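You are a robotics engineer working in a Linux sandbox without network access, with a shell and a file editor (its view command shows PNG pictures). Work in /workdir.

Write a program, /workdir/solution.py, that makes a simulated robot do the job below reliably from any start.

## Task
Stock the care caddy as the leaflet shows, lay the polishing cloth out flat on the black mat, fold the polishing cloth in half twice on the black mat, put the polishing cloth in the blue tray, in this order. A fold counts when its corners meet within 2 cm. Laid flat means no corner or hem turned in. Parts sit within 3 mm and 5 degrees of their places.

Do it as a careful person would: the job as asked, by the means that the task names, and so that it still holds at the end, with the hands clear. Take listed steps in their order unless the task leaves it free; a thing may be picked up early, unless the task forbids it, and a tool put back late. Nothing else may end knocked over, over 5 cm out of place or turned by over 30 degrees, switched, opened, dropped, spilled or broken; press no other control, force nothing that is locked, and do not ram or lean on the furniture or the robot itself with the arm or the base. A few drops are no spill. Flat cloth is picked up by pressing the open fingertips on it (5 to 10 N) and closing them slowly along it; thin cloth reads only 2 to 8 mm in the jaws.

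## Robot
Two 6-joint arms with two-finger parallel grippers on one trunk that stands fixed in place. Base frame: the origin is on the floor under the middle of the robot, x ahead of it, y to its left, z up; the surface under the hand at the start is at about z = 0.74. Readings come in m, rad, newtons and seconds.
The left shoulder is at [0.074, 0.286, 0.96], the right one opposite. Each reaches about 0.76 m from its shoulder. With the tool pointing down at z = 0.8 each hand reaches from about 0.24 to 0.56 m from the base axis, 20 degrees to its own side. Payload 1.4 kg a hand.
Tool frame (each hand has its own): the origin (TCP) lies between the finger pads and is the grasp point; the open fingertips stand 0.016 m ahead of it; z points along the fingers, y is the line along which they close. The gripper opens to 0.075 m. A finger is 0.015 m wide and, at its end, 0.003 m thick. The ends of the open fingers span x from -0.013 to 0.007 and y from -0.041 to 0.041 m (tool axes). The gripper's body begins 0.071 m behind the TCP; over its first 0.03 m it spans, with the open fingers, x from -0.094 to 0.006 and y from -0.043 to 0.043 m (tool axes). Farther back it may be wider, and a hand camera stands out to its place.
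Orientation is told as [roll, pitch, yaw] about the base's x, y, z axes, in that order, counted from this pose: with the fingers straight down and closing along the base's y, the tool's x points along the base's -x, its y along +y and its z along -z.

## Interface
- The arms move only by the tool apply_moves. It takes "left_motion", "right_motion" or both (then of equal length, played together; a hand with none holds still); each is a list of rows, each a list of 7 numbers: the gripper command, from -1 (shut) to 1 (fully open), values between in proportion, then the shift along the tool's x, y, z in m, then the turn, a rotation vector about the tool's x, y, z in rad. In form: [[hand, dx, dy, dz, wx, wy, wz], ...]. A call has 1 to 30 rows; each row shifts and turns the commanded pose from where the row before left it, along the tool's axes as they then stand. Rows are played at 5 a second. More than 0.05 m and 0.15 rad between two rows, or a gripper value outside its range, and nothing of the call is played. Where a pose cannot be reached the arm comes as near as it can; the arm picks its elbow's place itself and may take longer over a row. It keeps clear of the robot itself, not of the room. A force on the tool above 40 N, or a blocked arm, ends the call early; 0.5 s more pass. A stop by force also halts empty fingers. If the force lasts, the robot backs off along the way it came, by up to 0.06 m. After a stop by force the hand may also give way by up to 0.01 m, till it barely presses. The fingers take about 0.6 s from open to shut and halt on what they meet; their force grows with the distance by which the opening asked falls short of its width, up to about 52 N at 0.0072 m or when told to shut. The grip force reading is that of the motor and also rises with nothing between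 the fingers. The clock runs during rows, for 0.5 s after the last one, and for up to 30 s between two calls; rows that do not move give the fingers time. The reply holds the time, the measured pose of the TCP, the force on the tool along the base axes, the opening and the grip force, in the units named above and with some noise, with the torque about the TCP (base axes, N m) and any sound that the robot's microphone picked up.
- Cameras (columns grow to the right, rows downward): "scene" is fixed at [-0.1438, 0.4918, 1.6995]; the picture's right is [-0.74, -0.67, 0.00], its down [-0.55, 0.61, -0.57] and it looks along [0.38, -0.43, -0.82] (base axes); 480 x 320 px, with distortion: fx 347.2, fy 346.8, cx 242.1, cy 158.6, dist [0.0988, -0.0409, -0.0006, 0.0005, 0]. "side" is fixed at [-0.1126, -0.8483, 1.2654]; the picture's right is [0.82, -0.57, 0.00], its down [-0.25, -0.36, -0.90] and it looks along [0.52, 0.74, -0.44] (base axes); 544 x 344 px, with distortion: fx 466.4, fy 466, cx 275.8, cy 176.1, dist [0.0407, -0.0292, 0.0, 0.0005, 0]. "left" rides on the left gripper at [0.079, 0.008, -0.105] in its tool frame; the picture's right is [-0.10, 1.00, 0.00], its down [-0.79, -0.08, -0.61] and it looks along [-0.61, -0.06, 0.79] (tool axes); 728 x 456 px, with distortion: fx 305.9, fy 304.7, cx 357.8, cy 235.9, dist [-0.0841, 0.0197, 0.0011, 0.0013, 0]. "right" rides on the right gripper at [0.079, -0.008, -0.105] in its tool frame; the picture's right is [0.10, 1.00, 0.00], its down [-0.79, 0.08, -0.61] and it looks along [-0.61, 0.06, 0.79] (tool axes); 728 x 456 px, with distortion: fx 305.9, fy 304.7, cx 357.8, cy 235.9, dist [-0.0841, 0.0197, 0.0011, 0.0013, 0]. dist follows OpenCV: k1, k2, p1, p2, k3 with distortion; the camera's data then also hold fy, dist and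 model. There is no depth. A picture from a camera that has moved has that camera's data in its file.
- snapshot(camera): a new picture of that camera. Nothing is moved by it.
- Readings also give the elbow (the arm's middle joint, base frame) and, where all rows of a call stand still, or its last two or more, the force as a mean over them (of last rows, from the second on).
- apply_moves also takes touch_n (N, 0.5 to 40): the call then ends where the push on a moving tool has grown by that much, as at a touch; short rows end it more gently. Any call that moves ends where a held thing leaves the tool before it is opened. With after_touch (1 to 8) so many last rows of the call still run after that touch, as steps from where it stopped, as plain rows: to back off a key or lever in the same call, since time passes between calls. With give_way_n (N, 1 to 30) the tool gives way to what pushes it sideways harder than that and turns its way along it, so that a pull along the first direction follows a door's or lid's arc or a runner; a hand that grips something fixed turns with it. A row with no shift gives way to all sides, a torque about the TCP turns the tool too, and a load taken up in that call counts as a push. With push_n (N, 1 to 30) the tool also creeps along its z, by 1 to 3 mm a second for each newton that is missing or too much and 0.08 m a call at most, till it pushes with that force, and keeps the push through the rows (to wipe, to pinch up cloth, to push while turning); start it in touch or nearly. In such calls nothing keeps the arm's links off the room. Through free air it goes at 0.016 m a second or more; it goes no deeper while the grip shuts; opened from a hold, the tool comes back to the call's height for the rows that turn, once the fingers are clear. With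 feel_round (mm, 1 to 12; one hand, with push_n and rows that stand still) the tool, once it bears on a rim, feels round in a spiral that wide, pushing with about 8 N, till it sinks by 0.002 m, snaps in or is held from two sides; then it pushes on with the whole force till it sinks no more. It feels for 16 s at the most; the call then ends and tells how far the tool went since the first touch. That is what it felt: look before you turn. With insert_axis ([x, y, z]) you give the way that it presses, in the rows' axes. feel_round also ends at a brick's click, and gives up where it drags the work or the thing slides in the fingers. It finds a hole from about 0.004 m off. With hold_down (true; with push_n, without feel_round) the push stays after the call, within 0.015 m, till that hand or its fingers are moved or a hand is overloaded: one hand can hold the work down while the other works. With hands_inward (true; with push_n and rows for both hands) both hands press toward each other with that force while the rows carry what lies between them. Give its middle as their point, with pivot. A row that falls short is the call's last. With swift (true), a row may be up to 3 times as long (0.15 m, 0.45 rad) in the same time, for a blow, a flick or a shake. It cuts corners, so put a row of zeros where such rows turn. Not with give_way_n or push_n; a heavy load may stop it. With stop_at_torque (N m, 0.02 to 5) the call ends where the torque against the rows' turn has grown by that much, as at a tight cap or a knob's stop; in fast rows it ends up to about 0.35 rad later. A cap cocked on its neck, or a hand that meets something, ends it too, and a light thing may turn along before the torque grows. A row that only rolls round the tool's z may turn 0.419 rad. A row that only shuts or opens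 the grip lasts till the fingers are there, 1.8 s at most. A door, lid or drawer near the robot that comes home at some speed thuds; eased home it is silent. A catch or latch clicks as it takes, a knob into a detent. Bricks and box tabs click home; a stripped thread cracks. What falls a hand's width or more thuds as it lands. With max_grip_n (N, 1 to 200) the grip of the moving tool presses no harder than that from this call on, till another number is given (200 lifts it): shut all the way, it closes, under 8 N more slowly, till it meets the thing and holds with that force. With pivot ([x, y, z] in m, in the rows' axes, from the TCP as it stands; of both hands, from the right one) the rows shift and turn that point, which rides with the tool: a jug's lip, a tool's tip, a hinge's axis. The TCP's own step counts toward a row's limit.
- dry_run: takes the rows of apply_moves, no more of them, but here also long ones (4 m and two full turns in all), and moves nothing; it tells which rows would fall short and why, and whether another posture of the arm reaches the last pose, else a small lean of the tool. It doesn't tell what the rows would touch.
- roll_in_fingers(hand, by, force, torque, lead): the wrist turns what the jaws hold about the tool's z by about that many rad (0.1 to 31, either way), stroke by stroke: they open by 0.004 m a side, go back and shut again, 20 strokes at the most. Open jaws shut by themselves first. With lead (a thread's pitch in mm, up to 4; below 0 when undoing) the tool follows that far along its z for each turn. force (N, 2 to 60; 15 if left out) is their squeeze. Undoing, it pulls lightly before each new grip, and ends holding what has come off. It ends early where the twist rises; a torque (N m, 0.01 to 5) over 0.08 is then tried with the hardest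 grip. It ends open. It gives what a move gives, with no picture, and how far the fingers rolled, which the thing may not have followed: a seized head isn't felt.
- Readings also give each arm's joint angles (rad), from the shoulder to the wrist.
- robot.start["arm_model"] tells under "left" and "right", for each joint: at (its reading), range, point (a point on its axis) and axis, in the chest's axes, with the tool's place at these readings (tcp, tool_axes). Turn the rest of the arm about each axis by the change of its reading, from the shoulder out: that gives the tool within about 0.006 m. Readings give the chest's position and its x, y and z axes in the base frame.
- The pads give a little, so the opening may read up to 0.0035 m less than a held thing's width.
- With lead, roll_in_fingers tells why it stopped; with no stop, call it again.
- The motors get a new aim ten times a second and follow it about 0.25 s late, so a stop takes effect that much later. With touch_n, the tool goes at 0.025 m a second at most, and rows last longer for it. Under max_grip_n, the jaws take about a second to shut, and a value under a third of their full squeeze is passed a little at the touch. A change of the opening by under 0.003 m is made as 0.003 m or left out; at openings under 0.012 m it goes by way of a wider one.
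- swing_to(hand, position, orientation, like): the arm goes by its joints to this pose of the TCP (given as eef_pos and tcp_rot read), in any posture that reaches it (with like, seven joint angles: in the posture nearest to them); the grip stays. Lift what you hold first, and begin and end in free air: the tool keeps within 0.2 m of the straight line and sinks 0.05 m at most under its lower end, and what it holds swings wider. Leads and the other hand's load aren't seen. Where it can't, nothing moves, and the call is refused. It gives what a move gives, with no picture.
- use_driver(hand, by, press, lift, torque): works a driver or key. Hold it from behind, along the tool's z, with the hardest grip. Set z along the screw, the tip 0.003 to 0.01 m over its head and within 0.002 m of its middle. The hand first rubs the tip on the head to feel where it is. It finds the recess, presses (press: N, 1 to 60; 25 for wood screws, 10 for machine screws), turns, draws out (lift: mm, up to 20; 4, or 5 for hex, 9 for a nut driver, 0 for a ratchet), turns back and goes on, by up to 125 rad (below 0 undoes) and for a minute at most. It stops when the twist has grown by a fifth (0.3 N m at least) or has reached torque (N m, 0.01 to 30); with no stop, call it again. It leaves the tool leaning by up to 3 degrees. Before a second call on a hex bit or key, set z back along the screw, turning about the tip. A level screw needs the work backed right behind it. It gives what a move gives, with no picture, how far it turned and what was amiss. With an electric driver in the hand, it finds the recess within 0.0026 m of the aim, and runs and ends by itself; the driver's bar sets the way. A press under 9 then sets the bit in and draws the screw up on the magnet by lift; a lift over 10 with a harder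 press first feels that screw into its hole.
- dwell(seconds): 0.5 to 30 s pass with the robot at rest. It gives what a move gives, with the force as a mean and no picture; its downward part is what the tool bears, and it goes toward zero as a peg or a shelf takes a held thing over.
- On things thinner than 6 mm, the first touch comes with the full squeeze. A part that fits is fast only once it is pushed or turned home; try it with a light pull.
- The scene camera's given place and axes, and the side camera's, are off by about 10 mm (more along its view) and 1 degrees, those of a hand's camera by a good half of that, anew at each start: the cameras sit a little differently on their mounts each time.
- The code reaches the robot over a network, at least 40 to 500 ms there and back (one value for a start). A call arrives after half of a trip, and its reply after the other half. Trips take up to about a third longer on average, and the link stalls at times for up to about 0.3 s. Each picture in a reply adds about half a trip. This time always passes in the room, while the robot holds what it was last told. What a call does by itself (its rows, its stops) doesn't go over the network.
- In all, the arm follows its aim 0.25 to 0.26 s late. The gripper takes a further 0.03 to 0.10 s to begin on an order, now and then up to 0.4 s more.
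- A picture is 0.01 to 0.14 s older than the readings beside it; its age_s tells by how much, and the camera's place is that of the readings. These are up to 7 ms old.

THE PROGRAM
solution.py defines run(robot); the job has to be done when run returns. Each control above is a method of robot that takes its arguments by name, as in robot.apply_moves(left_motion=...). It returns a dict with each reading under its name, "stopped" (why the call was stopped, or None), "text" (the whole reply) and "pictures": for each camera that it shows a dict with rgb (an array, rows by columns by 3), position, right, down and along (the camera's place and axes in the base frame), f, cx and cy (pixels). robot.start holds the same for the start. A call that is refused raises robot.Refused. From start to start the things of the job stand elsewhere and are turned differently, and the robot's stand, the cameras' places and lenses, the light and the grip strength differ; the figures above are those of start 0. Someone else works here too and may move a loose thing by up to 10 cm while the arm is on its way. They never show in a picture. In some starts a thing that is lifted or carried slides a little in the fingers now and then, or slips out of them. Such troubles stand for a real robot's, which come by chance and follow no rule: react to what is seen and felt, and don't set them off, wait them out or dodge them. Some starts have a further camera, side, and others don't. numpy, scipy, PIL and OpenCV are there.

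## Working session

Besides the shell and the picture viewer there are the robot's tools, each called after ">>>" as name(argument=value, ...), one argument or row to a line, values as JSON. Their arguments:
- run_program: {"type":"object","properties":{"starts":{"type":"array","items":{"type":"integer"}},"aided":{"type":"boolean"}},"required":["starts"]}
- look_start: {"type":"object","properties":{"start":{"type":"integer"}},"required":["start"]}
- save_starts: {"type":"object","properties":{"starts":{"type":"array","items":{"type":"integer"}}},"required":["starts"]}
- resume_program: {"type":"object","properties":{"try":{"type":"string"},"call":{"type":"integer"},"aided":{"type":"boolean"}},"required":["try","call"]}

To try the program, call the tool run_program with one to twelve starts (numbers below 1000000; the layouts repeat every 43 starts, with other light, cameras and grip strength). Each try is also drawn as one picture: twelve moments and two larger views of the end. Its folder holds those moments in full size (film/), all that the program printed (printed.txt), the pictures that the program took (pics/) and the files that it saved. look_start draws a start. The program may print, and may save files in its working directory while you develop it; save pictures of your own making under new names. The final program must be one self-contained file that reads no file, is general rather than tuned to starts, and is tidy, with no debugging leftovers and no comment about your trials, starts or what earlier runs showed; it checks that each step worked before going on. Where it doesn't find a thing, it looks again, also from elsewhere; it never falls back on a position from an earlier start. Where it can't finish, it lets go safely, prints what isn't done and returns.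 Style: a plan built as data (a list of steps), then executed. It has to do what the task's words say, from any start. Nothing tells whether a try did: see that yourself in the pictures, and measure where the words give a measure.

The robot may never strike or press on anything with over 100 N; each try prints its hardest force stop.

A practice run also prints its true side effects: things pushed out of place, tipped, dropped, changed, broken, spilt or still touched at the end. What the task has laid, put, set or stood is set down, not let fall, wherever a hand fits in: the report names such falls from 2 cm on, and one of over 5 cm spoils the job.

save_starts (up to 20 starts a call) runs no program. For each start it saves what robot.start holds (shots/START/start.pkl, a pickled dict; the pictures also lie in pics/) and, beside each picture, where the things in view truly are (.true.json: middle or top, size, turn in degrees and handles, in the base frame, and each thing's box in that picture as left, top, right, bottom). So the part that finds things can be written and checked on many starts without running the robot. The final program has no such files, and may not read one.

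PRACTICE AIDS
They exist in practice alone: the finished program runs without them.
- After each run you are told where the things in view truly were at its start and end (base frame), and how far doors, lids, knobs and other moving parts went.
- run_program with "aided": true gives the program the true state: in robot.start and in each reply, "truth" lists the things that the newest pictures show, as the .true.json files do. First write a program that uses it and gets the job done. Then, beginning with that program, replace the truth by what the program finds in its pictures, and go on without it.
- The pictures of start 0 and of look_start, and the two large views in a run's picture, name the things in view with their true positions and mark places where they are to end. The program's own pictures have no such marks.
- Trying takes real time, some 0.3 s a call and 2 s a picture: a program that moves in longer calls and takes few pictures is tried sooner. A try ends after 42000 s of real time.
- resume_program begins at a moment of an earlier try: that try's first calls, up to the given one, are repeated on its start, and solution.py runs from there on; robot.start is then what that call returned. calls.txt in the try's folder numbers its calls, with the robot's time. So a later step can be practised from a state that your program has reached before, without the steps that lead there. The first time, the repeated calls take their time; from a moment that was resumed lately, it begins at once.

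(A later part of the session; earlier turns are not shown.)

```bash
cd /workdir; wc -l src/*; cat src/m_plan.py; cat dev/x_dev.py dev/x_w.py; cat dev/resume.txt
```

```text
   170 src/a_base.py
   187 src/b_motion.py
   202 src/c_view.py
   213 src/d_landmarks.py
   106 src/e_calibration.py
    87 src/e_room.py
   242 src/f_cell.py
   143 src/g_cloth_sight.py
   272 src/h_cloth_hands.py
   153 src/i_part_sight.py
   434 src/j_stocking.py
   289 src/k_spreading.py
   342 src/l_folding.py
    78 src/m_plan.py
  2918 total


def always():
    return True


@dataclasses.dataclass
class Step:
    """A step of the job. Each try does the first of its actions whose condition holds, and then looks."""

    name: str
    actions: list
    done: Callable
    tries: int
    look: Callable = always
    put_down: Callable = always
    fall_back: "Step" = None


def make_plan(cell):
    stocking, cloth = Stocking(cell), Folding(cell)
    flat = Step("lay the polishing cloth out flat on the black mat", [(always, cloth.spread)],
                cloth.is_flat, 32, cloth.find, cloth.put_down)
    return [
        Step("find the black mat, the care caddy and the blue tray", [(always, cell.survey)], lambda: cell.caddy is not None, 2),
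        *[Step(f"stand the {part.name} in its hole in the care caddy", [(always, partial(stocking.stock, part))],
               partial(stocking.has_stocked, part), 9, put_down=stocking.put_down) for part in PARTS],
        Step("find the polishing cloth", [(always, cloth.find)], lambda: cloth.quad is not None, 2),
        flat,
        Step("fold the polishing cloth in half", [(cloth.is_flat, cloth.fold_once)],
             cloth.is_halved, 2, cloth.find, cloth.put_down, flat),
        Step("fold the polishing cloth in half again", [(cloth.is_halved, cloth.fold_again), (cloth.may_settle, cloth.settle)],
             cloth.is_quartered, 4, cloth.find, cloth.put_down, flat),
        Step("put the polishing cloth in the blue tray", [(cloth.is_over_tray, cloth.centre_in_tray), (cloth.is_bundle, cloth.put_away)],
             cloth.is_in_tray, 4, cloth.find_in_tray, cloth.put_down, flat),
        Step("draw the hands clear", [(always, cell.withdraw)], cell.is_withdrawn, 2),
    ]


def carry_out(step, mishaps):
    """Tries a step till it is seen to be done; true if it is."""
    for _ in range(step.tries):
        action = next((action for applies, action in step.actions if applies()), None)
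        if step.done() or action is None:
            break
        begin(step)
        try:
            action()
        except mishaps as mishap:
            print(f"{step.name}: {mishap}")
            say('MISHAP', mishap, short_trace() if not isinstance(mishap, Trouble) else '')
            step.put_down()
        tag('over')
        step.look()
        after(step)
    return step.done()


def run(robot):
    cell = Cell(robot)
    plan, mishaps = make_plan(cell), (Trouble, robot.Refused, ValueError, IndexError)
    index, fresh_starts = first_step(plan), 8
    try:
        while index < len(plan):
            step = plan[index]
            if carry_out(step, mishaps):
                index += 1
            elif step.fall_back and fresh_starts:
                index, fresh_starts = plan.index(step.fall_back), fresh_starts - 1
                say('FALL BACK')
            else:
                raise Trouble("a step could not be finished")
    except mishaps as mishap:
        print(f"Stopped, since {mishap}. Not done: " + "; ".join(step.name for step in plan[index:-1]))
        say('STOPPED', mishap, short_trace())
        with contextlib.suppress(*mishaps):
            plan[index].put_down()
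            cell.withdraw()

I = lambda v: str((np.array(v)*1000).round().astype(int).tolist()).replace(' ', '')
def corners(): return np.array(TR()['own_corners'])
def label(g):
    if not isinstance(g, Grasp) or not TR(): return g if not isinstance(g, Grasp) else '?'
    d = np.linalg.norm((corners() - g.tip)[:, :2], axis=1); return f"{np.argmin(d)}{'' if np.sort(d)[1] > 0.035 else '+'}" if d.min() < 0.022 else '-'
def short_trace(): return ' | '.join(l.strip()[-70:] for l in traceback.format_exc().splitlines() if ('File' in l and 'solution' in l) or 'Error' in l)[-500:]
def state(h, t):
    if h.quad is None: return
    k = corners(); D = np.linalg.norm(k[:, None]-k[None], axis=2); f, q = h.seen, h.quad; more = ''
    if f.area > 0.06 or t[0] != 'S':
        ids = [int(np.argmin(np.linalg.norm(k-p, axis=1))) for p in q.corners]
        more = f"sides {I(q.sides)} fill {q.fill:.3f} dent {I(q.dent)} yaw {math.degrees(q.yaw):.0f} "
        if t[0] == 'S': more += f"off {I((q.middle-h.best_place())[:2])} miss {I(q.missing)} blunt {I(q.blunt)} true {I([(k[i]-p)@w for i, p, w in zip(ids, q.corners, q.inwards)])} z {I(k[ids, 2]-0.744)}"
        else: more += f"box {I(q.box)} mat {int(h.on_mat())} " + (f"at {I(k - np.r_[k.mean(0)[:2], MAT_Z])} MAX {D.max()*1000:.0f} xy {np.linalg.norm((k[:, None]-k[None])[..., :2], axis=2).max()*1000:.0f}" if D.max() < 0.12 else "MEET " + str({f'{i}{j}': int(D[i, j]*1000) for i in range(4) for j in range(i) if D[i, j] < 0.12}).replace(' ', '').replace("'", '') + f" z {I(k[:, 2] - MAT_Z)} xy {I((k - q.middle)[:, :2])}")
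        if t[0] == 'T': more += f" tray {I(np.abs(h.in_tray_axes(f.outline)).max(0))} mid {I(h.in_tray_axes(f.middle))} top {TR()['top_z']}"
    say('STATE', t, f"open {TR()['lies_open']} area {f.area:.4f}", more); checkpoint(h.cell, h)
def checkpoint(c, h=None):
    os.makedirs('ck', exist_ok=True)
    st = {k: v for k, v in c.rig.robot.start.items() if k != 'pictures'}
    if not os.path.exists('ck/start.pkl'): pickle.dump(dict(st, pictures={s: c.rig.robot.start['pictures'][s] for s in SIDES}), open('ck/start.pkl', 'wb'))
    more = dict(things={n: (type(t).__name__, t.__dict__) for n, t in c.room.things.items()}, tray=c.tray.place, caddy=c.caddy.place)
    if h is not None and hasattr(h, 'mem'): more['h'] = dict(mem=h.mem); more['quad'] = {k: v for k, v in h.quad.__dict__.items() if isinstance(v, (np.ndarray, float, int, list))}
    k = _STATE['stocking']; more['loose'] = [p.name for p in k.loose]; more['poses'] = {p.name: v for p, v in k.poses.items()}
    pickle.dump(dict(hands={s: {k: v for k, v in h.__dict__.items() if k != 'arm'} for s, h in c.hands.items()}, errors={s: a.errors for s, a in c.arms.items()},
                     sightings=pickle.dumps([]), mat=c.mat.place, truth=dict(_STATE['truth']), calls=_STATE['calls'], **more), open(f"ck/{_STATE['calls']}.pkl", 'wb'))
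def parts_by_truth(c):
    for p in PARTS:
        if TR(p.name): c.room.things[p.name] = p.post(standing(at_height(TR(p.name)['centre'], TR(p.name)['foot_top_z'][0])))
_KINDS = {'lay the': 'S', 'find the polishing': 'S', 'fold the polishing cloth in half again': 'G', 'fold the': 'F', 'put the': 'T'}
def kind(step): return next((v for k, v in _KINDS.items() if step.name.startswith(k)), None)
def begin(step):
    _STATE['n'] = _STATE.get('n', -1) + (kind(step) is not None); _STATE['label'] = f"{kind(step)}{_STATE['n']}" if kind(step) else ''
    tag(('over ' if step.name.startswith('find the pol') else 'do ') + _STATE['label'] if kind(step) else 'survey' if step.name.startswith('find') else 'stock')
def tag(t): _STATE['tag'] = 'over ' + _STATE['label'] if t == 'over' else t
def after(step):
    if kind(step) and TR(): state(_STATE['cloth'], _STATE['label'])
    elif not kind(step) and _STATE['cell'].caddy is not None: checkpoint(_STATE['cell'])
_WORDS = next((l.split()[1:] for l in open('/workdir/dev/resume.txt') if l.strip() and l.split()[0] == os.path.basename(os.getcwd())[:3]), [])
def first_step(plan):
    c, h, k = _STATE['cell'], plan[6].actions[0][1].__self__, plan[1].put_down.__self__; _STATE.update(cloth=h, stocking=k)
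    if _WORDS == ['cloth']:
        tag('survey'); c.survey(); parts_by_truth(c); return 6
    if not _WORDS: return 0
    d = pickle.load(open(f'/workdir/runs/{_WORDS[0]}/ck/{_WORDS[1]}.pkl', 'rb'))
    for s in SIDES: 'probe' in _WORDS[2] or c.hands[s].__dict__.update(d['hands'][s]); c.arms[s].errors = d['errors'][s]
    c.mat, c.tray, c.caddy = Mat(d['mat']), Tray(d['tray']), Caddy(d['caddy']); _STATE['truth'] = d['truth']; _STATE['calls'] = d['calls']
    for n, (cls, x) in d['things'].items(): t = globals()[cls].__new__(globals()[cls]); t.__dict__.update(x); c.room.things[n] = t
    h.__dict__.update(d.get('h', {}))
    if 'quad' in d: h.quad = Quad.__new__(Quad); h.quad.__dict__.update(d['quad'])
    if 'loose' in d: k.loose = [p for p in PARTS if p.name in d['loose']]; k.poses = {p: d['poses'][p.name] for p in PARTS if p.name in d['poses']}
    def look(t='S'): _STATE['label'] = t + 'r'; tag('over'); h.find_in_tray() if t == 'T' else h.find(); state(h, t + 'r'); tag('do')
    def upto(n): del plan[n:]
    for n in ' '.join(_WORDS[2:]).split(';'):
        try: result = eval(n, dict(globals(), c=c, h=h, k=k, look=look, plan=plan, upto=upto))
        except Exception: say('ERROR', short_trace()); result = None; break
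    return result if type(result) is int else len(plan)
def probe(h, places):
    c = h.cell; x, y, _ = h.middle
    c.travel({side: c.stance(side, [max(x - 0.06, 0.27), y + hand.sign * 0.21, 1.06], -hand.sign * 0.9) for side, hand in h.hands.items()}, dict.fromkeys(SIDES, OPEN_WIDTH), rest=1)
    class Done(Exception): pass
    def stop(poses, *a): raise Done(str({s: (round(math.degrees(heading(p[:3, 1]))) - 90, round(math.degrees(math.acos(-p[2, 2])))) for s, p in poses.items()}))
    h.hover = stop
    for dx, dy, yaw in places:
        q = h.quad = Quad.__new__(Quad); q.yaw = math.radians(yaw); q.middle = h.best_place() + [dx, dy, 0.003]
        q.corners = q.middle + 0.2 * level(q.yaw + np.radians([-135, -45, 45, 135]))
        try: h.fold_once()
        except Done as e: say('ok', dx, dy, yaw, e)
        except Hindered as e: say('no', dx, dy, yaw)
STOPS, BESIDE, SHRINK, SHORT, WATCH, DEEP, ROLL, MODE = [], 0.024, 0.012, 0.047, True, 0.022, 0.35, 'D'
def nearest_truth(p):
    if not TR(): return ''
    d = p - corners(); return [I(x) for x in d[np.argsort(np.linalg.norm(d, axis=1))[:2]]]
SPARE, XE = 0.0, 0.325
AT = 0.052
def span(h):
    if not TR(): return np.zeros(2)
    k = corners(); o = np.argsort(k[:, 1]); pairs = [(a, b) for a in sorted(o[:2]) for b in o[2:] if (a - b) % 2]
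    return np.array([apart(k[a], k[b]) for a, b in pairs][:2])
STRIP, INSIDE, NEAR, SLACK, RUN, FARLEAN, NEARLEAN = 0.012, 0.005, 0.011, 0.002, 0.18, 14, 0.22
HIGH, LAST, LEANS, INSET, UNDER, STROKE, BACK, WIPE = 1.0, 125, 0.9, 0.024, 0.032, 1.0, 0.016, (0.038, 0.055)
def stage(h, sides, name):
    if not TR() or not WATCH or (WATCH is not True and name not in WATCH): return
    t = _STATE.get('tag'); tag('st ' + name); [h.cell.look(s) for s in sides[:1]]; tag(t); k = corners(); o = np.mean([h.cell.tips(s) for s in sides], axis=0)
    say('   ST', name, *[f'{i}:' + I(k[i] - at_height(o, MAT_Z)) for i in range(4)], 'z', I(o[2] - MAT_Z), 'w', I([h.hands[s].width*10 for s in sides]), 'top', I(TR()['top_z'] - MAT_Z), 'F', h.hands[sides[0]].force.round(0))
def knob(**k):
    for n, v in k.items(): setattr(Folding, n, v) if hasattr(Folding, n) else globals().update({n: v})
def pressed(h, pose, ahead):
    c = h.cell; _STATE['span'] = span(h)
    if TR() and WATCH: tag('st pressed'); say('   inside', I(10 * h.edge_beyond(apply(c.pose('left'), h.HEEL), ahead)), 'F', h.hands['left'].force.round(1), 'tilt', I(c.pose('left')[2, 1] - pose[2, 1])); tag('do'); _STATE['span'] = span(h)
_run = run
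def run(robot):
    robot = Spy(robot)
    if len(_WORDS) > 1: robot.start = pickle.load(open(f'/workdir/runs/{_WORDS[0]}/ck/start.pkl', 'rb'))
    try: _run(robot)
    except Exception: say('CRASH', short_trace())
    say('END')
def part_truth(part):
    t = TR(part.name)
    return [I((np.array(t['centre']) - TR('care caddy')['centre'])[:2] - HOLES[part.name][:2]), t['foot_top_z'], t['tilt']] if t else []
class Late(BaseException): pass
LIMIT, WATCH = 5400, ['pinched', 'far']
START = int(os.getcwd().split('start')[-1])
def clock():
    if time.time() - _STATE['t0'] > LIMIT: raise Late()
_begin = begin
def begin(step):
    if not step.name.endswith('again'): clock()
    _begin(step)
def layers():
    k = corners(); o = np.argsort(k[:, 1]); pairs = [(a, b) for a in sorted(o[:2]) for b in o[2:] if (a - b) % 2]
    return np.array(sorted(pairs, key=lambda p: k[list(p), 2].sum()))
def begin_try(h): pass
def pressed(h, sides):
    tag('x pressed'); c = h.cell
    inside = h.edge_beyond(sides[0], level(h.quad.yaw)) if h.quad.box.min() < 0.2 else c.look(sides[0]) and 0
    _STATE['before'] = corners(), {s: c.pose(s) for s in sides}, {s: h.hands[s].force[2] for s in sides}, inside; tag('do')
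_stage = stage
def stage(h, sides, name):
    if name != 'hems': return _stage(h, sides, name)
    c = h.cell; tag('x shut'); c.look(sides[0]); tag('do'); k1, p1, f, _ = _STATE['before']; k2 = corners(); ahead = level(h.quad.yaw)
    for s in sides:
        o = np.argsort(-h.hands[s].sign * k1[:, 1])[:2]; o = o[np.argsort(k1[o, 0])]; slid = (c.pose(s) - p1[s])[:3, 3]
        say('HEM', s[0], f"W {h.HEM_WIDTH*1000:.0f} F {f[s]:.1f} w {h.hands[s].width*1000:.1f} in {I(((k2 - k1)[o] - slid) @ ahead * [1, -1])} tails {I((k2[o] - c.tips(s)) @ ahead)} slid {I(slid[:2])} tilt {p1[s][2,1]*1000:.0f}")
_both0 = Folding.has_both_hems
def _both(h, side, ahead):
    c, left = h.cell, np.cross(UP, ahead); k1, p1, f, inside = _STATE['before']; p1 = p1[side]; tag('x shut'); c.look(side); tag('do')
    k2, p2, w = corners(), c.pose(side), h.hands[side].width; ids = layers(); slid = (p2 - p1)[:3, 3]
    if ids.shape == (2, 2):
        came = ((k2 - k1 - slid) @ left)[ids] * [1, -1]
        say('TRY', 'NF' if h.NEAR_FIRST else 'FF', side[0], f"lean {math.degrees(math.acos(-p1[2, 2])):.0f} W {h.FAR_WIDTH*1000:.0f} in {inside*1000:.0f} F {f[side]:.0f} tilt {p1[2,1]*1000:.0f},{p2[2,1]*1000:.0f} slid {I(slid[:2])} | w {w*1000:.1f} came {I(came)} |",
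        'spans', I((k1[ids[:, 1]] - k1[ids[:, 0]]) @ left), 'tails', I(((k2 - tips_of(p2)) @ left)[ids]))
    return _both0(h, side, ahead)
Folding.has_both_hems = _both
_run2 = _run
def _run(robot):
    try: _run2(robot)
    except Late: say('LATE')
def peel(h, look): h.folded = True; h.lift(); look('S')
067 055_start10 83 look();f1(h,45,6,-6,False,LEVEL=0);look('F')
068 055_start10 83 look();f1(h,33,6,-6)
069 055_start10 83 look();f1(h,53,6,-6)
070 055_start10 83 look();f1(h,68,6,-6)
071 055_start10 102 look('F');f2(h);look('G')
072 055_start10 102 look('F');f2(h,s1=40,pre=False,W2=60,F2=7);look('G')
073 055_start9 158 look('F');f2(h);look('G')
074 055_start31 168 look('F');f2(h);look('G')
075 055_start10 102 look('F');f3(h)
076 055_start9 158 look('F');f3(h)
077 055_start31 168 look('F');f3(h)
078 055_start10 102 look('F');f4(h)
079 055_start31 168 look('F');f4(h,drag=45)
080 055_start10 102 look('F');f5(h)
081 055_start31 168 look('F');f5(h,drag=40,e=7)
082 055_start10 102 look('F');f5(h,stops=(112,76))
083 055_start10 102 look('F');f6(h);look('G')
084 055_start31 168 look('F');f6(h,drag=30,e=7);look('G')
085 055_start9 158 look('F');f6(h);look('G')
086 055_start10 102 look('F');f7(h,ROLL(100));look('G')
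087 055_start31 168 look('F');f7(h,ROLL(100));look('G')
088 055_start31 168 look('F');f8(h);look('G')
089 055_start9 158 look('F');f8(h);look('G')
090 055_start31 168 look('F');f8(h);look('G')
091 055_start9 158 look('F');f8(h);look('G')
092 055_start31 168 look('F');f9(h,e=3);look('G')
093 055_start9 158 look('F');f9(h,e=4);look('G')
094 055_start9 158 look('F');f10(h,e=4);look('G')
095 055_start10 102 look('F');f10(h,e=4);look('G')
096 055_start31 168 look('F');e1(h,[(0,10,60,12),(-85,18,60,12),(85,7,45,2)]);look('F')
097 055_start10 102 look('F');e1(h,[(0,18,50,10),(-85,7,60,2),(85,7,45,14)]);look('F')
098 055_start31 168 look('F');f11(h,e=4);look('G')
099 055_start9 158 look('F');f11(h,e=4);look('G')
100 055_start10 102 look('F');f11(h,e=4,W1=36);look('G')
101 055_start31 168 look('F');e2(h,[(0,10,55,14,25),(-85,10,55,14,25),(85,15,55,14,25)]);look('F')
102 055_start10 102 look('F');e2(h,[(0,10,55,16,-25),(-85,10,55,16,-25),(85,10,55,16,25)]);look('F')
103 055_start9 158 look('F');e2(h,[(0,10,55,18,25),(-85,10,55,18,-25),(85,10,55,18,0)]);look('F')
104 055_start31 148 look();upto(10);plan[9].__dict__.update(tries=1,fall_back=None);plan[8].__dict__.update(fall_back=None);8
105 104_start31 171 look('G');h.fold_again();look('G')
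106 055_start9 141 look();upto(10);plan[9].__dict__.update(tries=1,fall_back=None);plan[8].__dict__.update(fall_back=None);8
107 055_start10 83 look();upto(10);plan[9].__dict__.update(tries=1,fall_back=None);plan[8].__dict__.update(fall_back=None);8
108 055_start10 83 look();g1(h,55,(0.41,-0.075));look('F');g2(h);look('G')
109 055_start9 141 look();g1(h,55,(0.39,-0.075));look('F');g2(h);look('G')
110 107_start10 106 look('F');s1(h);look('G')
111 107_start10 106 look('F');s1(h,1);look('G')
112 104_start31 171 look('F');s1(h,-1,yn=45);look('G')
113 107_start10 106 look('F');s2(h,1);look('G')
114 104_start31 171 look('F');s2(h,-1);look('G')
115 107_start10 106 look('F');s3(h,1,lays=(P1,P2,P3));look('G')
116 104_start31 171 look('F');s3(h,-1,lays=(P1,P2,P3));look('G')
117 104_start31 171 look('F');iron(h);look('F');s3(h,-1,lays=(P2,));look('G')
118 cloth
119 118_start4 258 look('F');p1(h);look('G')
120 118_start4 258 look('F');p1(h,W=70,W2=30);look('G')
121 118_start4 258 look('F');p1(h,W=55,W2=16);look('G')
122 118_start4 258 look('F');p1(h,W=70,W2=30);look('G')
123 118_start4 258 look('F');p1(h,-1,W=74,W2=30,inset=8,roll=63,depth=15);look('G')
124 118_start4 258 look('F');p1(h,W=70,W2=30,aside=-16);look('G')
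125 118_start4 258 look('F');p1(h,W=70,W2=30,aside=-5,high=0.6,lead=35);look('G')
126 118_start4 258 look('F');p1(h,W=70,W2=30,twist=35,lead=25);look('G')
127 118_start4 258 look('F');p2(h);look('G')
128 118_start4 258 look('F');p2(h,W=48,edge=4,aside=8,high=0.8,zs=10);look('G')
129 118_start4 258 look('F');p3(h);look('F');p3(h,roll=24,Wi=52,depth=8);look('F')
130 118_start5 123 look();place(h);look();f1(h);look('F')
131 118_start5 123 look();r1(h);look('F')
132 118_start5 123 look();hump1(h,'left',2,3,45,0);hump1(h,'right',1,0,60,0);hump1(h,'left',3,0,55,14);hump1(h,'right',0,3,70,22);look('F')
133 118_start5 123 look();edge1(h,3,32);edge1(h,0,25);edge1(h,2,19);edge1(h,1,13);look('F')
134 118_start5 123 look();m1(h,32,stops=(2,3,4,5,6,7,8,9));look('F')
135 118_start5 123 look();knob(STOPS=[4,5,6,7]);h.fold_once();look('F');h.fold_again();look('G');h.put_away();look('T')
136 135_start5 155 look('F');h.fold_again();look('G');h.put_away();look('T')
137 135_start5 155 look('F');knob(BESIDE=0.045,SHRINK=0.002);h.fold_again();look('G')
138 135_start5 155 look('F');knob(BESIDE=0.048,SHRINK=0.004,KEEP=0.5);h.fold_again();look('G')
139 135_start5 155 look('F');knob(BESIDE=0.048,SHRINK=0.008,KEEP=1.0,HUMP_TO=0.024,DEEP=0.023,CLEAR=0.002,SHORT=0.028);h.fold_again();look('G')
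140 135_start5 155 look('F');rockhump(h,'left');rockhump(h,'right',F=18.0)
141 135_start5 155 look('F');arch2(h);look('G')
142 135_start5 155 look('F');lift2(h);look('G')
143 135_start5 155 look('F');lift2(h);look('G')
144 135_start5 155 look('F');h.fold_again();look('G');h.put_away();look('T')
145 135_start5 155 look('F');h.fold_again();look('G');h.put_away();look('T')
146 135_start5 155 look('F');h.fold_again();look('G');h.put_away();look('T')
147 146_start5 175 again(h);look('G');h.put_away();look('T')
148 146_start5 175 again(h);look('G');h.put_away();look('T')
149 146_start5 175 again(h);look('G')
150 cloth
151 cloth
152 118_start5 123 look();knob(SPARE=0.005);h.fold_once();look('F');far1(h);look('F');far1(h,dy=50);look('F');far1(h,dy=-40,out=-3,W=40);look('F')
153 118_start5 123 look();knob(WATCH=False);h.fold_once();knob(WATCH=True);look('F');sweep(h);nearp(h);checkpoint(c,h);lay2(h,stops=(3,6));look('G')
154 153_start5 146 look('F');sweep(h,ll=35);nearp(h);checkpoint(c,h);lay2(h,stops=(3,6));look('G')
155 153_start5 146 look('F');sweep(h,ll=32);nearp(h);checkpoint(c,h);lay2(h,stops=(3,6));look('G')
156 118_start5 123 look();f1r(h);look('F');farp(h);strip(h);checkpoint(c,h);lay2(h,stops=(3,),rolls=(0,0),end=0.14);look('G')
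157 153_start5 146 look('F');ruck(h);onruck(h);lay1(h,roll=0.4);look('G')
158 153_start5 146 look('F');farstrip(h);nearp(h,ry=0,rl=22,inset=10);checkpoint(c,h);lay2(h,stops=(3,),rolls=(0,0.2),end=0.14);look('G')
159 118_start5 123 look();knob(WATCH=False);h.fold_once();knob(WATCH=True);look('F');h.fold_again();look('G')
160 153_start5 146 look('F');h.fold_again();look('G')
161 153_start5 146 look('F');h.fold_again();look('G');h.put_away();look('T')
162 cloth
163 153_start5 146 look('F');h.fold_again();look('G')
165 153_start5 146 look('F');series(h,1,2);series(h,2,1)
166 153_start5 146 look('F');knob(FORCED=0);h.fold_again();look('G')
167 153_start5 146 look('F');knob(FORCED=0);h.fold_again();look('G')
168 cloth
169 168_start248 134 look('F');h.fold_again();look('G');h.settle();look('G')
170 168_start248 134 look('F');h.fold_again();look('G');h.settle();look('G')
171 168_start248 134 look('F');knob(FAR_WIDTH=0.062,FAR_INSET=0.016,WATCH=['lay3']);h.fold_again();look('G')
172 168_start248 134 look('F');knob(WATCH=[]);h.fold_again();look('G');h.settle();look('G');peel(h,look)
```

```bash
cd /workdir; cat src/l_folding.py
```

```text
def rolled(axes, toward, roll):
    """These axes, tipped so that the fingers point that way by this angle, or by each of several."""
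    return rot(np.multiply.outer(roll, np.cross(toward, UP))) @ axes


class Folding(Spreading):
    """Folding the flat cloth twice, and putting it away."""

    # The way of the fingers as they lay the doubled cloth down, as (distance before the end, height, roll).
    LAYING = [(0.215, 0.18, 0.35), (0.215, 0.14, 0.7), (0.13, 0.11, 0.7), (0.07, 0.07, 0.6), (0.03, 0.032, 0.5), (0.0, 0.012, 0.4)]
    HEMS, HEM_WIDTH, HEM_INSET = {"left": [2, 3], "right": [0, 1]}, 0.038, 0.017
    HEEL, ASIDE, HALF = FINGER_TIP[0], 0.96, 0.141
    FAR_WIDTH, FAR_INSET, FAR_FORCE, FAR_LEAN, FAR_TRIES = 0.054, 0.017, 9.0, 2, 2
    NEAR_FIRST, NEAR_WIDTH, NEAR_LIFT, AT, RUN, HIGH = True, 0.038, 0.022, 0.55, 0.04, 0.075
    FOLD_INSET, BELOW, HEM_LEAN = 0.011, 0.004, 0.15
    EDGE_ROLL, JAWS = 1.05, 0.045

    def __init__(self, cell):
        super().__init__(cell)
        self.settled = 0

    def is_halved(self):
        quad = self.quad
        return self.on_mat() and quad.fill > 0.94 and quad.dent < 0.008 and 0.13 < quad.box.min() < 0.156 and 0.275 < quad.size[1] < 0.3

    def is_bundle(self):
        """Whether the cloth has about the shape that two folds give it."""
        return 0.015 < self.seen.area < 0.024 and self.quad.fill > 0.78 and self.quad.box.max() < 0.18

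    def is_quartered(self):
        return self.is_bundle() and self.on_mat() and self.seen.area > 0.0208 and self.quad.fill > 0.935 and self.quad.dent < 0.009 and self.quad.box.max() < 0.158

    def in_tray_axes(self, points):
        return apply(inverse(level_frame(self.cell.tray.place)), points)[..., :2]

    def is_over_tray(self):
        return self.is_bundle() and np.abs(self.in_tray_axes(self.seen.middle)).max() < 0.07

    def is_in_tray(self):
        return self.is_bundle() and np.abs(self.in_tray_axes(self.seen.outline)).max() < Tray.half[0] + 0.003

    def edge_middle(self, side, near, inward):
        """The middle of the cloth's edge near a point, from a close picture."""
        cloth, across = self.close_up(side, near + 0.04 * inward, 0.2), np.cross(UP, inward)
        offsets = cloth.outline[cloth.free] - near
        depth, aside = offsets @ inward, offsets @ across
        edge = (np.abs(aside) < 0.045) & (np.abs(depth) < 0.045)
        start = np.median(depth[edge]) if edge.sum() > 10 else np.nan
        ends = [(np.abs(depth - start - 0.05) < 0.028) & (sign * aside > 0.03) for sign in (-1, 1)]
        if min(end.sum() for end in ends) < 15:
            raise Hindered("the cloth is not where it was seen")
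        right, left = [np.polyfit(depth[end] - start, aside[end], 1)[1] for end in ends]
        return at_height(near + start * inward + (left + right) / 2 * across, MAT_Z)

    def let_slip(self, sides, way, wipe=0.038):
        """Opens the fingers a little, and draws them off the cloth's edge so that they lay it flat."""
        self.cell.set_grips(dict.fromkeys(sides, grip_for(0.018)), 3)
        self.cell.shift(dict.fromkeys(sides, wipe * way), speed=0.06)
        self.lift_off(sides)

    def hem_tracks(self, side, hem):
        """Tracks on which a hand lifts the cloth by the middle of a side hem, and lays it down square to the robot."""
        cell, quad, sign = self.cell, self.quad, self.hands[side].sign
        inward = level(quad.yaw - sign * math.pi / 2)
        point = at_height(hem + self.HEM_INSET * inward, MAT_Z)
        end = np.array([max(self.middle[0] - 0.16, 0.325), self.best_place()[1] + sign * (apart(point, quad.middle) + 0.005), MAT_Z])
        stations = [(point + rise * UP, quad.yaw, 0.0) for rise in (0.07, 0.13, 0.18)]
        stations += [(end + [back, 0, rise], 0.0, roll) for back, rise, roll in self.LAYING]
        tracks = []
        for askew, lean in itertools.product((0.0, 0.2, 0.4), (self.HEM_LEAN, 0.27, 0.0)):
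            turn = -sign * (math.pi / 2 - askew)
            first = with_tips_at(point, tool_axes(quad.yaw + turn, lean))
            if cell.room_at(side, first, self.HEM_WIDTH) > 0.002:
                poses = [cell.leaning(side, spot, rolled(tool_axes(yaw + turn, lean), level(0.0), roll), width=0.01) for spot, yaw, roll in stations]
                if not any(pose is None for pose in poses):
                    tracks.append(Track(side, Grasp(point, inward), 3 * askew + abs(lean - self.HEM_LEAN), [first] + poses))
        return tracks

    def pinch_hems(self, tracks):
        """Each hand pinches its hem in the middle; one that misses tries again."""
        self.hover({track.side: track.poses[0] for track in tracks}, self.HEM_WIDTH, 0.11)
        for _ in range(3):
            poses = {}
            for track in tracks:
                middle = self.edge_middle(track.side, track.grasp.point, track.grasp.inward)
                poses[track.side] = with_tips_at(middle + self.HEM_INSET * track.grasp.inward, track.poses[0][:3, :3])
            self.press(poses, self.FORCE)
            pressed(self, list(poses))
            self.gather(poses, self.HEM_WIDTH)
            stage(self, list(poses), 'hems')
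            held = self.take_up(poses, 0.022)
            tracks = [track for track in tracks if track.side not in held]
            if not tracks:
                return
            self.cell.move({track.side: self.cell.above(track.side, track.poses[0], 0.09) for track in tracks},
                           {track.side: grip_for(self.HEM_WIDTH) for track in tracks}, rest=2)
        raise Hindered("the cloth did not come up in the fingers")

    def fold_once(self):
        """Both hands lift the cloth by the middles of its side hems, and lay it down with the fold toward the robot."""
        team = self.pick(self.teams({side: self.hem_tracks(side, self.quad.corners[self.HEMS[side]].mean(axis=0)) for side in SIDES}, 8))
        self.pinch_hems(team)
        self.folded, self.settled, self.spent, self.areas = True, 0, [], []
        spare = (apart(*[self.cell.tips(side) for side in SIDES]) - apart(*[track.grasp.point for track in team])) / 2
        stage(self, SIDES, 'pinched')
        self.carry({track.side: [shifted(pose, -spare * track.grasp.inward) for pose in track.poses[1:]] for track in team})
        stage(self, SIDES, 'lay9')
        self.let_slip(SIDES, level(math.pi))

    def tilted(self, points, inward, roll, leans=(0.17, 0.35, 0.0, 0.52, -0.17), width=0.02):
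        """The left hand's axes, rolled toward inward by as nearly this much as it can, with which it can be at all these points."""
        changes, leans = np.radians(np.arange(-45, 61, 5)), np.array(leans)
        axes = np.array([rolled(tool_axes(heading(inward) + math.pi / 2, lean), inward, roll + changes) for lean in leans])
        fitting = np.all([self.cell.room_at("left", with_tips_at(point, axes), width) > 0.003 for point in np.atleast_2d(points)], axis=0)
        if not fitting.any():
            raise Hindered("the hands cannot get at the cloth there")
        costs = np.abs(changes) + 0.6 * np.abs(leans - leans[0])[:, None]
        return axes[fitting][np.argmin(costs[fitting])]

    @staticmethod
    def astride(edge, axes, width):
        """The pose with these axes whose lower fingertip is at this point."""
        return with_tips_at(edge - (width / 2 + 0.003) * axes[:, 1], axes)

    def edge_beyond(self, side, ahead):
        """How far the cloth's far edge lies beyond the fingers' heels, as they stand on it or next to it."""
        heel = apply(self.cell.pose(side), self.HEEL)
        cloth = Footprint([self.cell.look(side)], heel, 0.07, heel[2], step=0.0005)
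        depth, aside = (cloth.outline[cloth.free] - heel).dot(np.column_stack([ahead, np.cross(UP, ahead)])).T
        near = (np.abs(aside) < 0.05) & (np.abs(depth - 0.01) < 0.035)
        if near.sum() < 30:
            raise Hindered("the cloth is not where it was seen")
        return np.percentile(depth[near], 30)

    def stand_on_edge(self, side, pose, ahead):
        """Sets the fingers down lightly, again and again till their heels stand just inside the edge and in line with the pose."""
        cell, left, aim = self.cell, np.cross(UP, ahead), pose
        for _ in range(4):
            cell.move({side: [raised(aim, 0.022), raised(aim, -0.005)]}, speed=0.1, rest=1)
            heel = apply(cell.pose(side), self.HEEL)
            tag('edge')
            deep, aside = self.edge_beyond(side, ahead) - self.FAR_INSET, (heel - apply(pose, self.HEEL)) @ left
            tag('do')
            say('   stand deep', I(deep * 10), 'aside', I(aside * 10), 'z', I(10 * (heel[2] - MAT_Z)), 'F', self.hands[side].force.round(1))
            if self.hands[side].force[2] < 2 and heel[2] > MAT_Z + 0.0042:
                aim = raised(aim, -0.004)
            elif abs(deep) < 0.004 and abs(aside) < 0.003:
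                break
            else:
                aim = shifted(aim, 0.6 * (deep * ahead - aside * left))

    def far_pose(self, side, edge, ahead):
        """The least leaning pose whose fingers stand on the far hems at this point of the edge, or None if it is out of reach."""
        heel, beyond = edge - (self.FAR_INSET + 0.002) * ahead, 0.012 * (level(self.cell.radial(side, edge)) + UP)
        poses = [frame(axes, heel - axes @ self.HEEL) for axes in tool_axes(heading(ahead), np.radians(np.arange(self.FAR_LEAN, 43, 2)))]
        return next((pose for pose in poses if self.cell.room_at(side, shifted(pose, beyond), self.FAR_WIDTH) > 0.002), None)

    def far_middle(self, view, far, ahead):
        """The middle of the halved cloth's far edge, as a picture shows it."""
        cloth, left = self.footprint([view], far - 0.04 * ahead, 0.2), np.cross(UP, ahead)
        beyond, aside = (cloth.outline[cloth.free] - far).dot(np.column_stack([ahead, left])).T
        edge = (np.abs(aside) < 0.06) & (np.abs(beyond) < 0.045)
        start = np.percentile(beyond[edge], 35) if edge.sum() > 10 else np.nan
        ends = {sign: (np.abs(start - beyond - 0.032) < 0.016) & (sign * aside > 0.11) for sign in (-1, 1)}
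        middles = [np.median(aside[end]) - sign * self.HALF for sign, end in ends.items() if end.sum() > 12]
        say('   far', I(start), 'middles', I(np.array(middles)))
        if not middles:
            raise Hindered("the cloth is not where it was seen")
        return far + start * ahead + np.mean(middles) * left

    def has_both_hems(self, side, ahead):
        return self.hands[side].width > self.ONE_LAYER

    def pinch_far_hems(self, side, far, ahead):
        """Pinches both layers' hems by their middle; a pinch that did not gather them evenly is undone and made anew."""
        cell = self.cell
        for _ in range(self.FAR_TRIES):
            begin_try(self)
            cell.move({side: cell.above(side, with_tips_at(far + 0.01 * ahead, tool_axes(heading(ahead), 0.05)), 0.095)}, {side: grip_for(self.FAR_WIDTH)}, rest=1)
            tag('st hover')
            view = self.view_of_mat(side)
            tag('do')
            far = self.far_middle(view, far, ahead)
            pose = self.far_pose(side, far, ahead)
            if pose is None:
                raise Hindered("the hands cannot get at the cloth there")
            pose = pose @ view.mount @ inverse(view.pose) @ view.tool
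            self.stand_on_edge(side, pose, ahead)
            self.bear({side: pose}, self.FAR_FORCE)
            pressed(self, [side])
            self.gather([side], self.FAR_WIDTH)
            here = {side: frame(pose[:3, :3], cell.pose(side)[:3, 3])}
            if self.has_both_hems(side, ahead) and self.take_up(here, 0.016):
                stage(self, [side], 'far')
                return
            self.ungather([side], self.FAR_WIDTH)
            cell.move({side: raised(here[side], 0.02)}, speed=0.12)
        raise Hindered("the cloth's hems did not come up evenly in the fingers")

    def pinch_fold(self, side, near, ahead):
        """Pinches the fold by its middle, and leaves a little more to the half that will lie below."""
        cell, left, axes = self.cell, np.cross(UP, ahead), tool_axes(heading(ahead), 0.22)
        for _ in range(3):
            cell.move({side: with_tips_at(near + 0.065 * UP, axes)}, {side: grip_for(self.NEAR_WIDTH)}, rest=1)
            tag('st near')
            cloth = self.close_up(side, near + 0.06 * ahead, 0.2)
            tag('do')
            ends = [self.tip_in(cloth, near + 0.03 * ahead + sign * 0.135 * left, sign * left - ahead, 0.07) for sign in (-1, 1)]
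            middle = np.mean(ends, axis=0)
            depth, aside = (cloth.outline[cloth.free] - middle).dot(np.column_stack([ahead, left])).T
            edge = np.min(depth[np.abs(aside) < 0.04], initial=0.0)
            edge = np.median(depth[(np.abs(np.abs(aside) - 0.025) < 0.012) & (depth < edge + 0.03)])
            say('   near', I(middle - near), 'edge', I(edge), 'ends', I(apart(*ends)), I(ends[1] - ends[0]), 'hand', I(cell.tips(other_side(side)) - middle))
            point = at_height(middle + (edge + self.FOLD_INSET) * ahead + self.hands[side].sign * self.BELOW * left, MAT_Z)
            if self.pinch({side: with_tips_at(point, axes)}, self.NEAR_WIDTH, self.FORCE, 0.018):
                return
        raise Hindered("the cloth did not come up in the fingers")

    def fold_again(self):
        """Both hands lift the halved cloth by the middles of its long edges, and lay it down with the new fold toward the tray."""
        cell, yaw = self.cell, self.quad.yaw
        far, near = [at_height(self.quad.corners[ends].mean(axis=0), MAT_Z) for ends in ([1, 2], [0, 3])]
        far_side, near_side = SIDES if far[1] > -0.005 else SIDES[::-1]
        first = near_side if self.NEAR_FIRST else far_side
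        ahead, outward = level(yaw), level(yaw + self.hands[first].sign * math.pi / 2)
        if self.NEAR_FIRST:
            cell.travel({near_side: cell.stance(near_side, near + 0.1 * UP, yaw), far_side: cell.stance(far_side, far + [-0.04, 0, 0.16] - 0.2 * outward, yaw)},
                        {far_side: self.FAR_WIDTH, near_side: self.NEAR_WIDTH})
            self.pinch_fold(near_side, near, ahead)
            cell.move({first: with_tips_at(at_height(cell.tips(first), MAT_Z + self.NEAR_LIFT), rolled(tool_axes(yaw, 0.12), -outward, self.ASIDE))}, speed=0.1, rest=1)
            stage(self, [far_side], 'pinched')
            self.pinch_far_hems(far_side, far - 0.005 * ahead, ahead)
        else:
            cell.travel({first: cell.stance(first, far - 0.03 * ahead + 0.1 * UP, yaw), near_side: cell.stance(near_side, near + [0.03, 0, 0.16] - 0.18 * outward, yaw)},
                        {first: self.FAR_WIDTH, near_side: self.NEAR_WIDTH})
            self.pinch_far_hems(first, far, ahead)
            cell.move({first: with_tips_at(at_height(cell.tips(first), MAT_Z + 0.018), rolled(tool_axes(yaw, 0.12), -outward, self.ASIDE))}, speed=0.1, rest=1)
            self.pinch_fold(near_side, near, ahead)
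        self.lay_over(far_side, near_side, self.ASIDE * (first == "right"))

    def lay_over(self, far_side, near_side, roll):
        """Lifts the cloth, with the hands rolled so that the right one is upright, and lays it down toward the left."""
        cell, left = self.cell, level(math.pi / 2)
        middle, span = np.mean([cell.tips(side) for side in SIDES], axis=0), cell.tips(far_side) - cell.tips(near_side)
        end = at_height([middle[0], np.clip(0.1, self.middle[1] - 0.01, self.middle[1] + 0.125)], MAT_Z)
        stations = [(at_height(middle, MAT_Z + rise), share) for rise, share in ((0.07, 0.0), (0.13, 0.2), (0.175, 0.7))]
        stations += [(end - min(back, 0.2) * left + rise * UP, 1.0) for back, rise, _ in self.LAYING]
        ways = {}
        for side, sign in ((far_side, 1), (near_side, -1)):
            half = sign * (apart(span, np.zeros(3)) - 0.002) / 2
            ways[side] = [cell.leaning(side, point + half * level((1 - share) * heading(span)),
                                       rolled(rot(-share * self.quad.yaw * UP) @ cell.pose(side)[:3, :3], -left, share * roll), width=0.01) for point, share in stations]
        if any(pose is None for way in ways.values() for pose in way):
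            raise Hindered("the hands cannot get at the cloth there")
        self.carry({side: way[:3] for side, way in ways.items()})
        stage(self, ['right', 'left'], 'lay3')
        self.carry({side: way[3:] for side, way in ways.items()})
        stage(self, ['right', 'left'], 'lay9')
        self.let_slip(SIDES, left)

    def take_edge(self, edge, inward):
        """Slides the left hand's lower finger under the folded cloth's rounded edge, while the other comes straight down on it."""
        cell = self.cell
        axes = self.tilted([edge + depth * inward + 0.022 * UP for depth in (-0.01, 0.025)], inward, self.EDGE_ROLL, width=self.JAWS)
        over, before = [self.astride(edge - back * inward + rise * UP, axes, self.JAWS) for back, rise in ((0.03, 0.04), (0.02, 0.0))]
        cell.travel({"left": over}, {"left": self.JAWS})
        cell.move({"left": before}, speed=0.12, rest=1)
        slant, widths = abs(axes[:, 1] @ inward), np.linspace(self.JAWS, 0, 8)
        poses = [self.astride(edge + (0.032 - slant * width) * inward - 0.002 * UP, axes, width) for width in widths]
        cell.move({"left": poses[0]}, speed=0.06, rest=1)
        cell.rig.play({"left": [(cell.arms["left"].reading_for(pose), grip_for(width)) for pose, width in zip(poses, widths)]})
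        cell.set_grips({"left": -1.0})
        if not self.holds("left"):
            cell.move({"left": over}, {"left": grip_for(self.JAWS)})
            raise Hindered("the cloth's edge did not come between the fingers")

    def sight_fold(self, share):
        """The point that far along the second fold from its near end, from a close picture, and the way into the cloth."""
        quad = self.quad
        inward, near = level(quad.yaw - math.pi / 2), at_height(quad.corners[3] + share * (quad.corners[2] - quad.corners[3]), MAT_Z)
        self.hover({"left": with_tips_at(near + 0.01 * UP, self.tilted(near + 0.01 * UP, inward, 0.0))}, 0.07, 0.09)
        cloth = self.close_up("left", near, 0.12)
        depth, aside = (cloth.outline[cloth.free] - near).dot(np.column_stack([inward, np.cross(UP, inward)])).T
        edge = (np.abs(aside) < 0.025) & (np.abs(depth) < 0.04)
        if edge.sum() < 15:
            raise Hindered("the cloth is not where it was seen")
        say('   fold at', I(np.median(depth[edge])))
        return near + np.median(depth[edge]) * inward, inward

    def may_settle(self):
        return self.is_bundle() and self.settled < 2 and self.room_to_draw() > 0.025

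    def room_to_draw(self):
        return min(self.RUN, self.middle[1] + MAT_HALF[1] - 0.008 - self.seen.outline[:, 1].max())

    def settle(self):
        """Lifts the folded cloth by its second fold and draws it along, which pulls its layers straight."""
        self.settled += 1
        fold, inward = self.sight_fold(self.AT)
        end = fold + (0.028 - self.room_to_draw()) * inward
        stations = [(fold + 0.03 * inward + 0.04 * UP, 0.9), (fold + 0.045 * inward + self.HIGH * UP, 0.7), (end + 0.02 * inward + 0.045 * UP, 0.8)]
        way = [with_tips_at(point, self.tilted(point, inward, roll)) for point, roll in stations]
        axes = self.tilted([end + 0.012 * UP, end - 0.045 * inward + 0.016 * UP], inward, self.EDGE_ROLL)
        self.take_edge(fold, inward)
        self.carry({"left": way + [with_tips_at(end + 0.009 * UP, axes)]}, 0.1)
        stage(self, ['left'], 'settled')
        self.let_slip(["left"], -inward + 0.1 * UP, 0.042)

    def find_tray(self):
        view = self.cell.look_at("left", self.cell.tray.place, 0.04, 0.26)
        self.cell.tray = self.cell.find(Tray, "left", [view], ndimage.binary_dilation(view.cached(clothiness) > 0.7, iterations=4))
        return view

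    def find_in_tray(self):
        view = self.find_tray()
        self.seen = self.look_round(at_height(self.cell.tray.place, MAT_Z), [view])
        if self.seen.area < 0.006 or not self.seen.free.all():
            return self.find()
        self.quad = Quad(self.seen)

    def centre_in_tray(self):
        middle = at_height(self.cell.tray.place, MAT_Z)
        off = (self.seen.middle - middle) * [1, 1, 0]
        self.drag(["left"], self.seen.middle - 0.035 * unit(off), -off)

    def put_away(self):
        """The left hand takes the folded cloth by its second fold, and draws it over the rim into the tray."""
        cell = self.cell
        self.find_tray()
        fold, inward = self.sight_fold(0.5)
        along = level(wrap(cell.tray.place[2], math.pi / 2) + math.pi / 2)
        end = at_height(cell.tray.place, MAT_Z) + 0.06 * along
        stations = [(fold + 0.02 * inward + 0.045 * UP, inward, 0.9)] + [(end - back * along + rise * UP, -along, roll) for back, rise, roll in (
            (0.15, 0.055, 0.6), (0.05, 0.05, 0.3), (0.0, 0.03, 0.2), (0.0, 0.018, 0.2))]
        way = [with_tips_at(point, self.tilted(point, toward, roll)) for point, toward, roll in stations]
        self.take_edge(fold, inward)
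        self.carry({"left": way[:2]}, 0.1)
        self.carry({"left": way[2:]}, 0.1)
        cell.set_grips({"left": grip_for(0.03)}, 3)
        self.lift_off(["left"])
```

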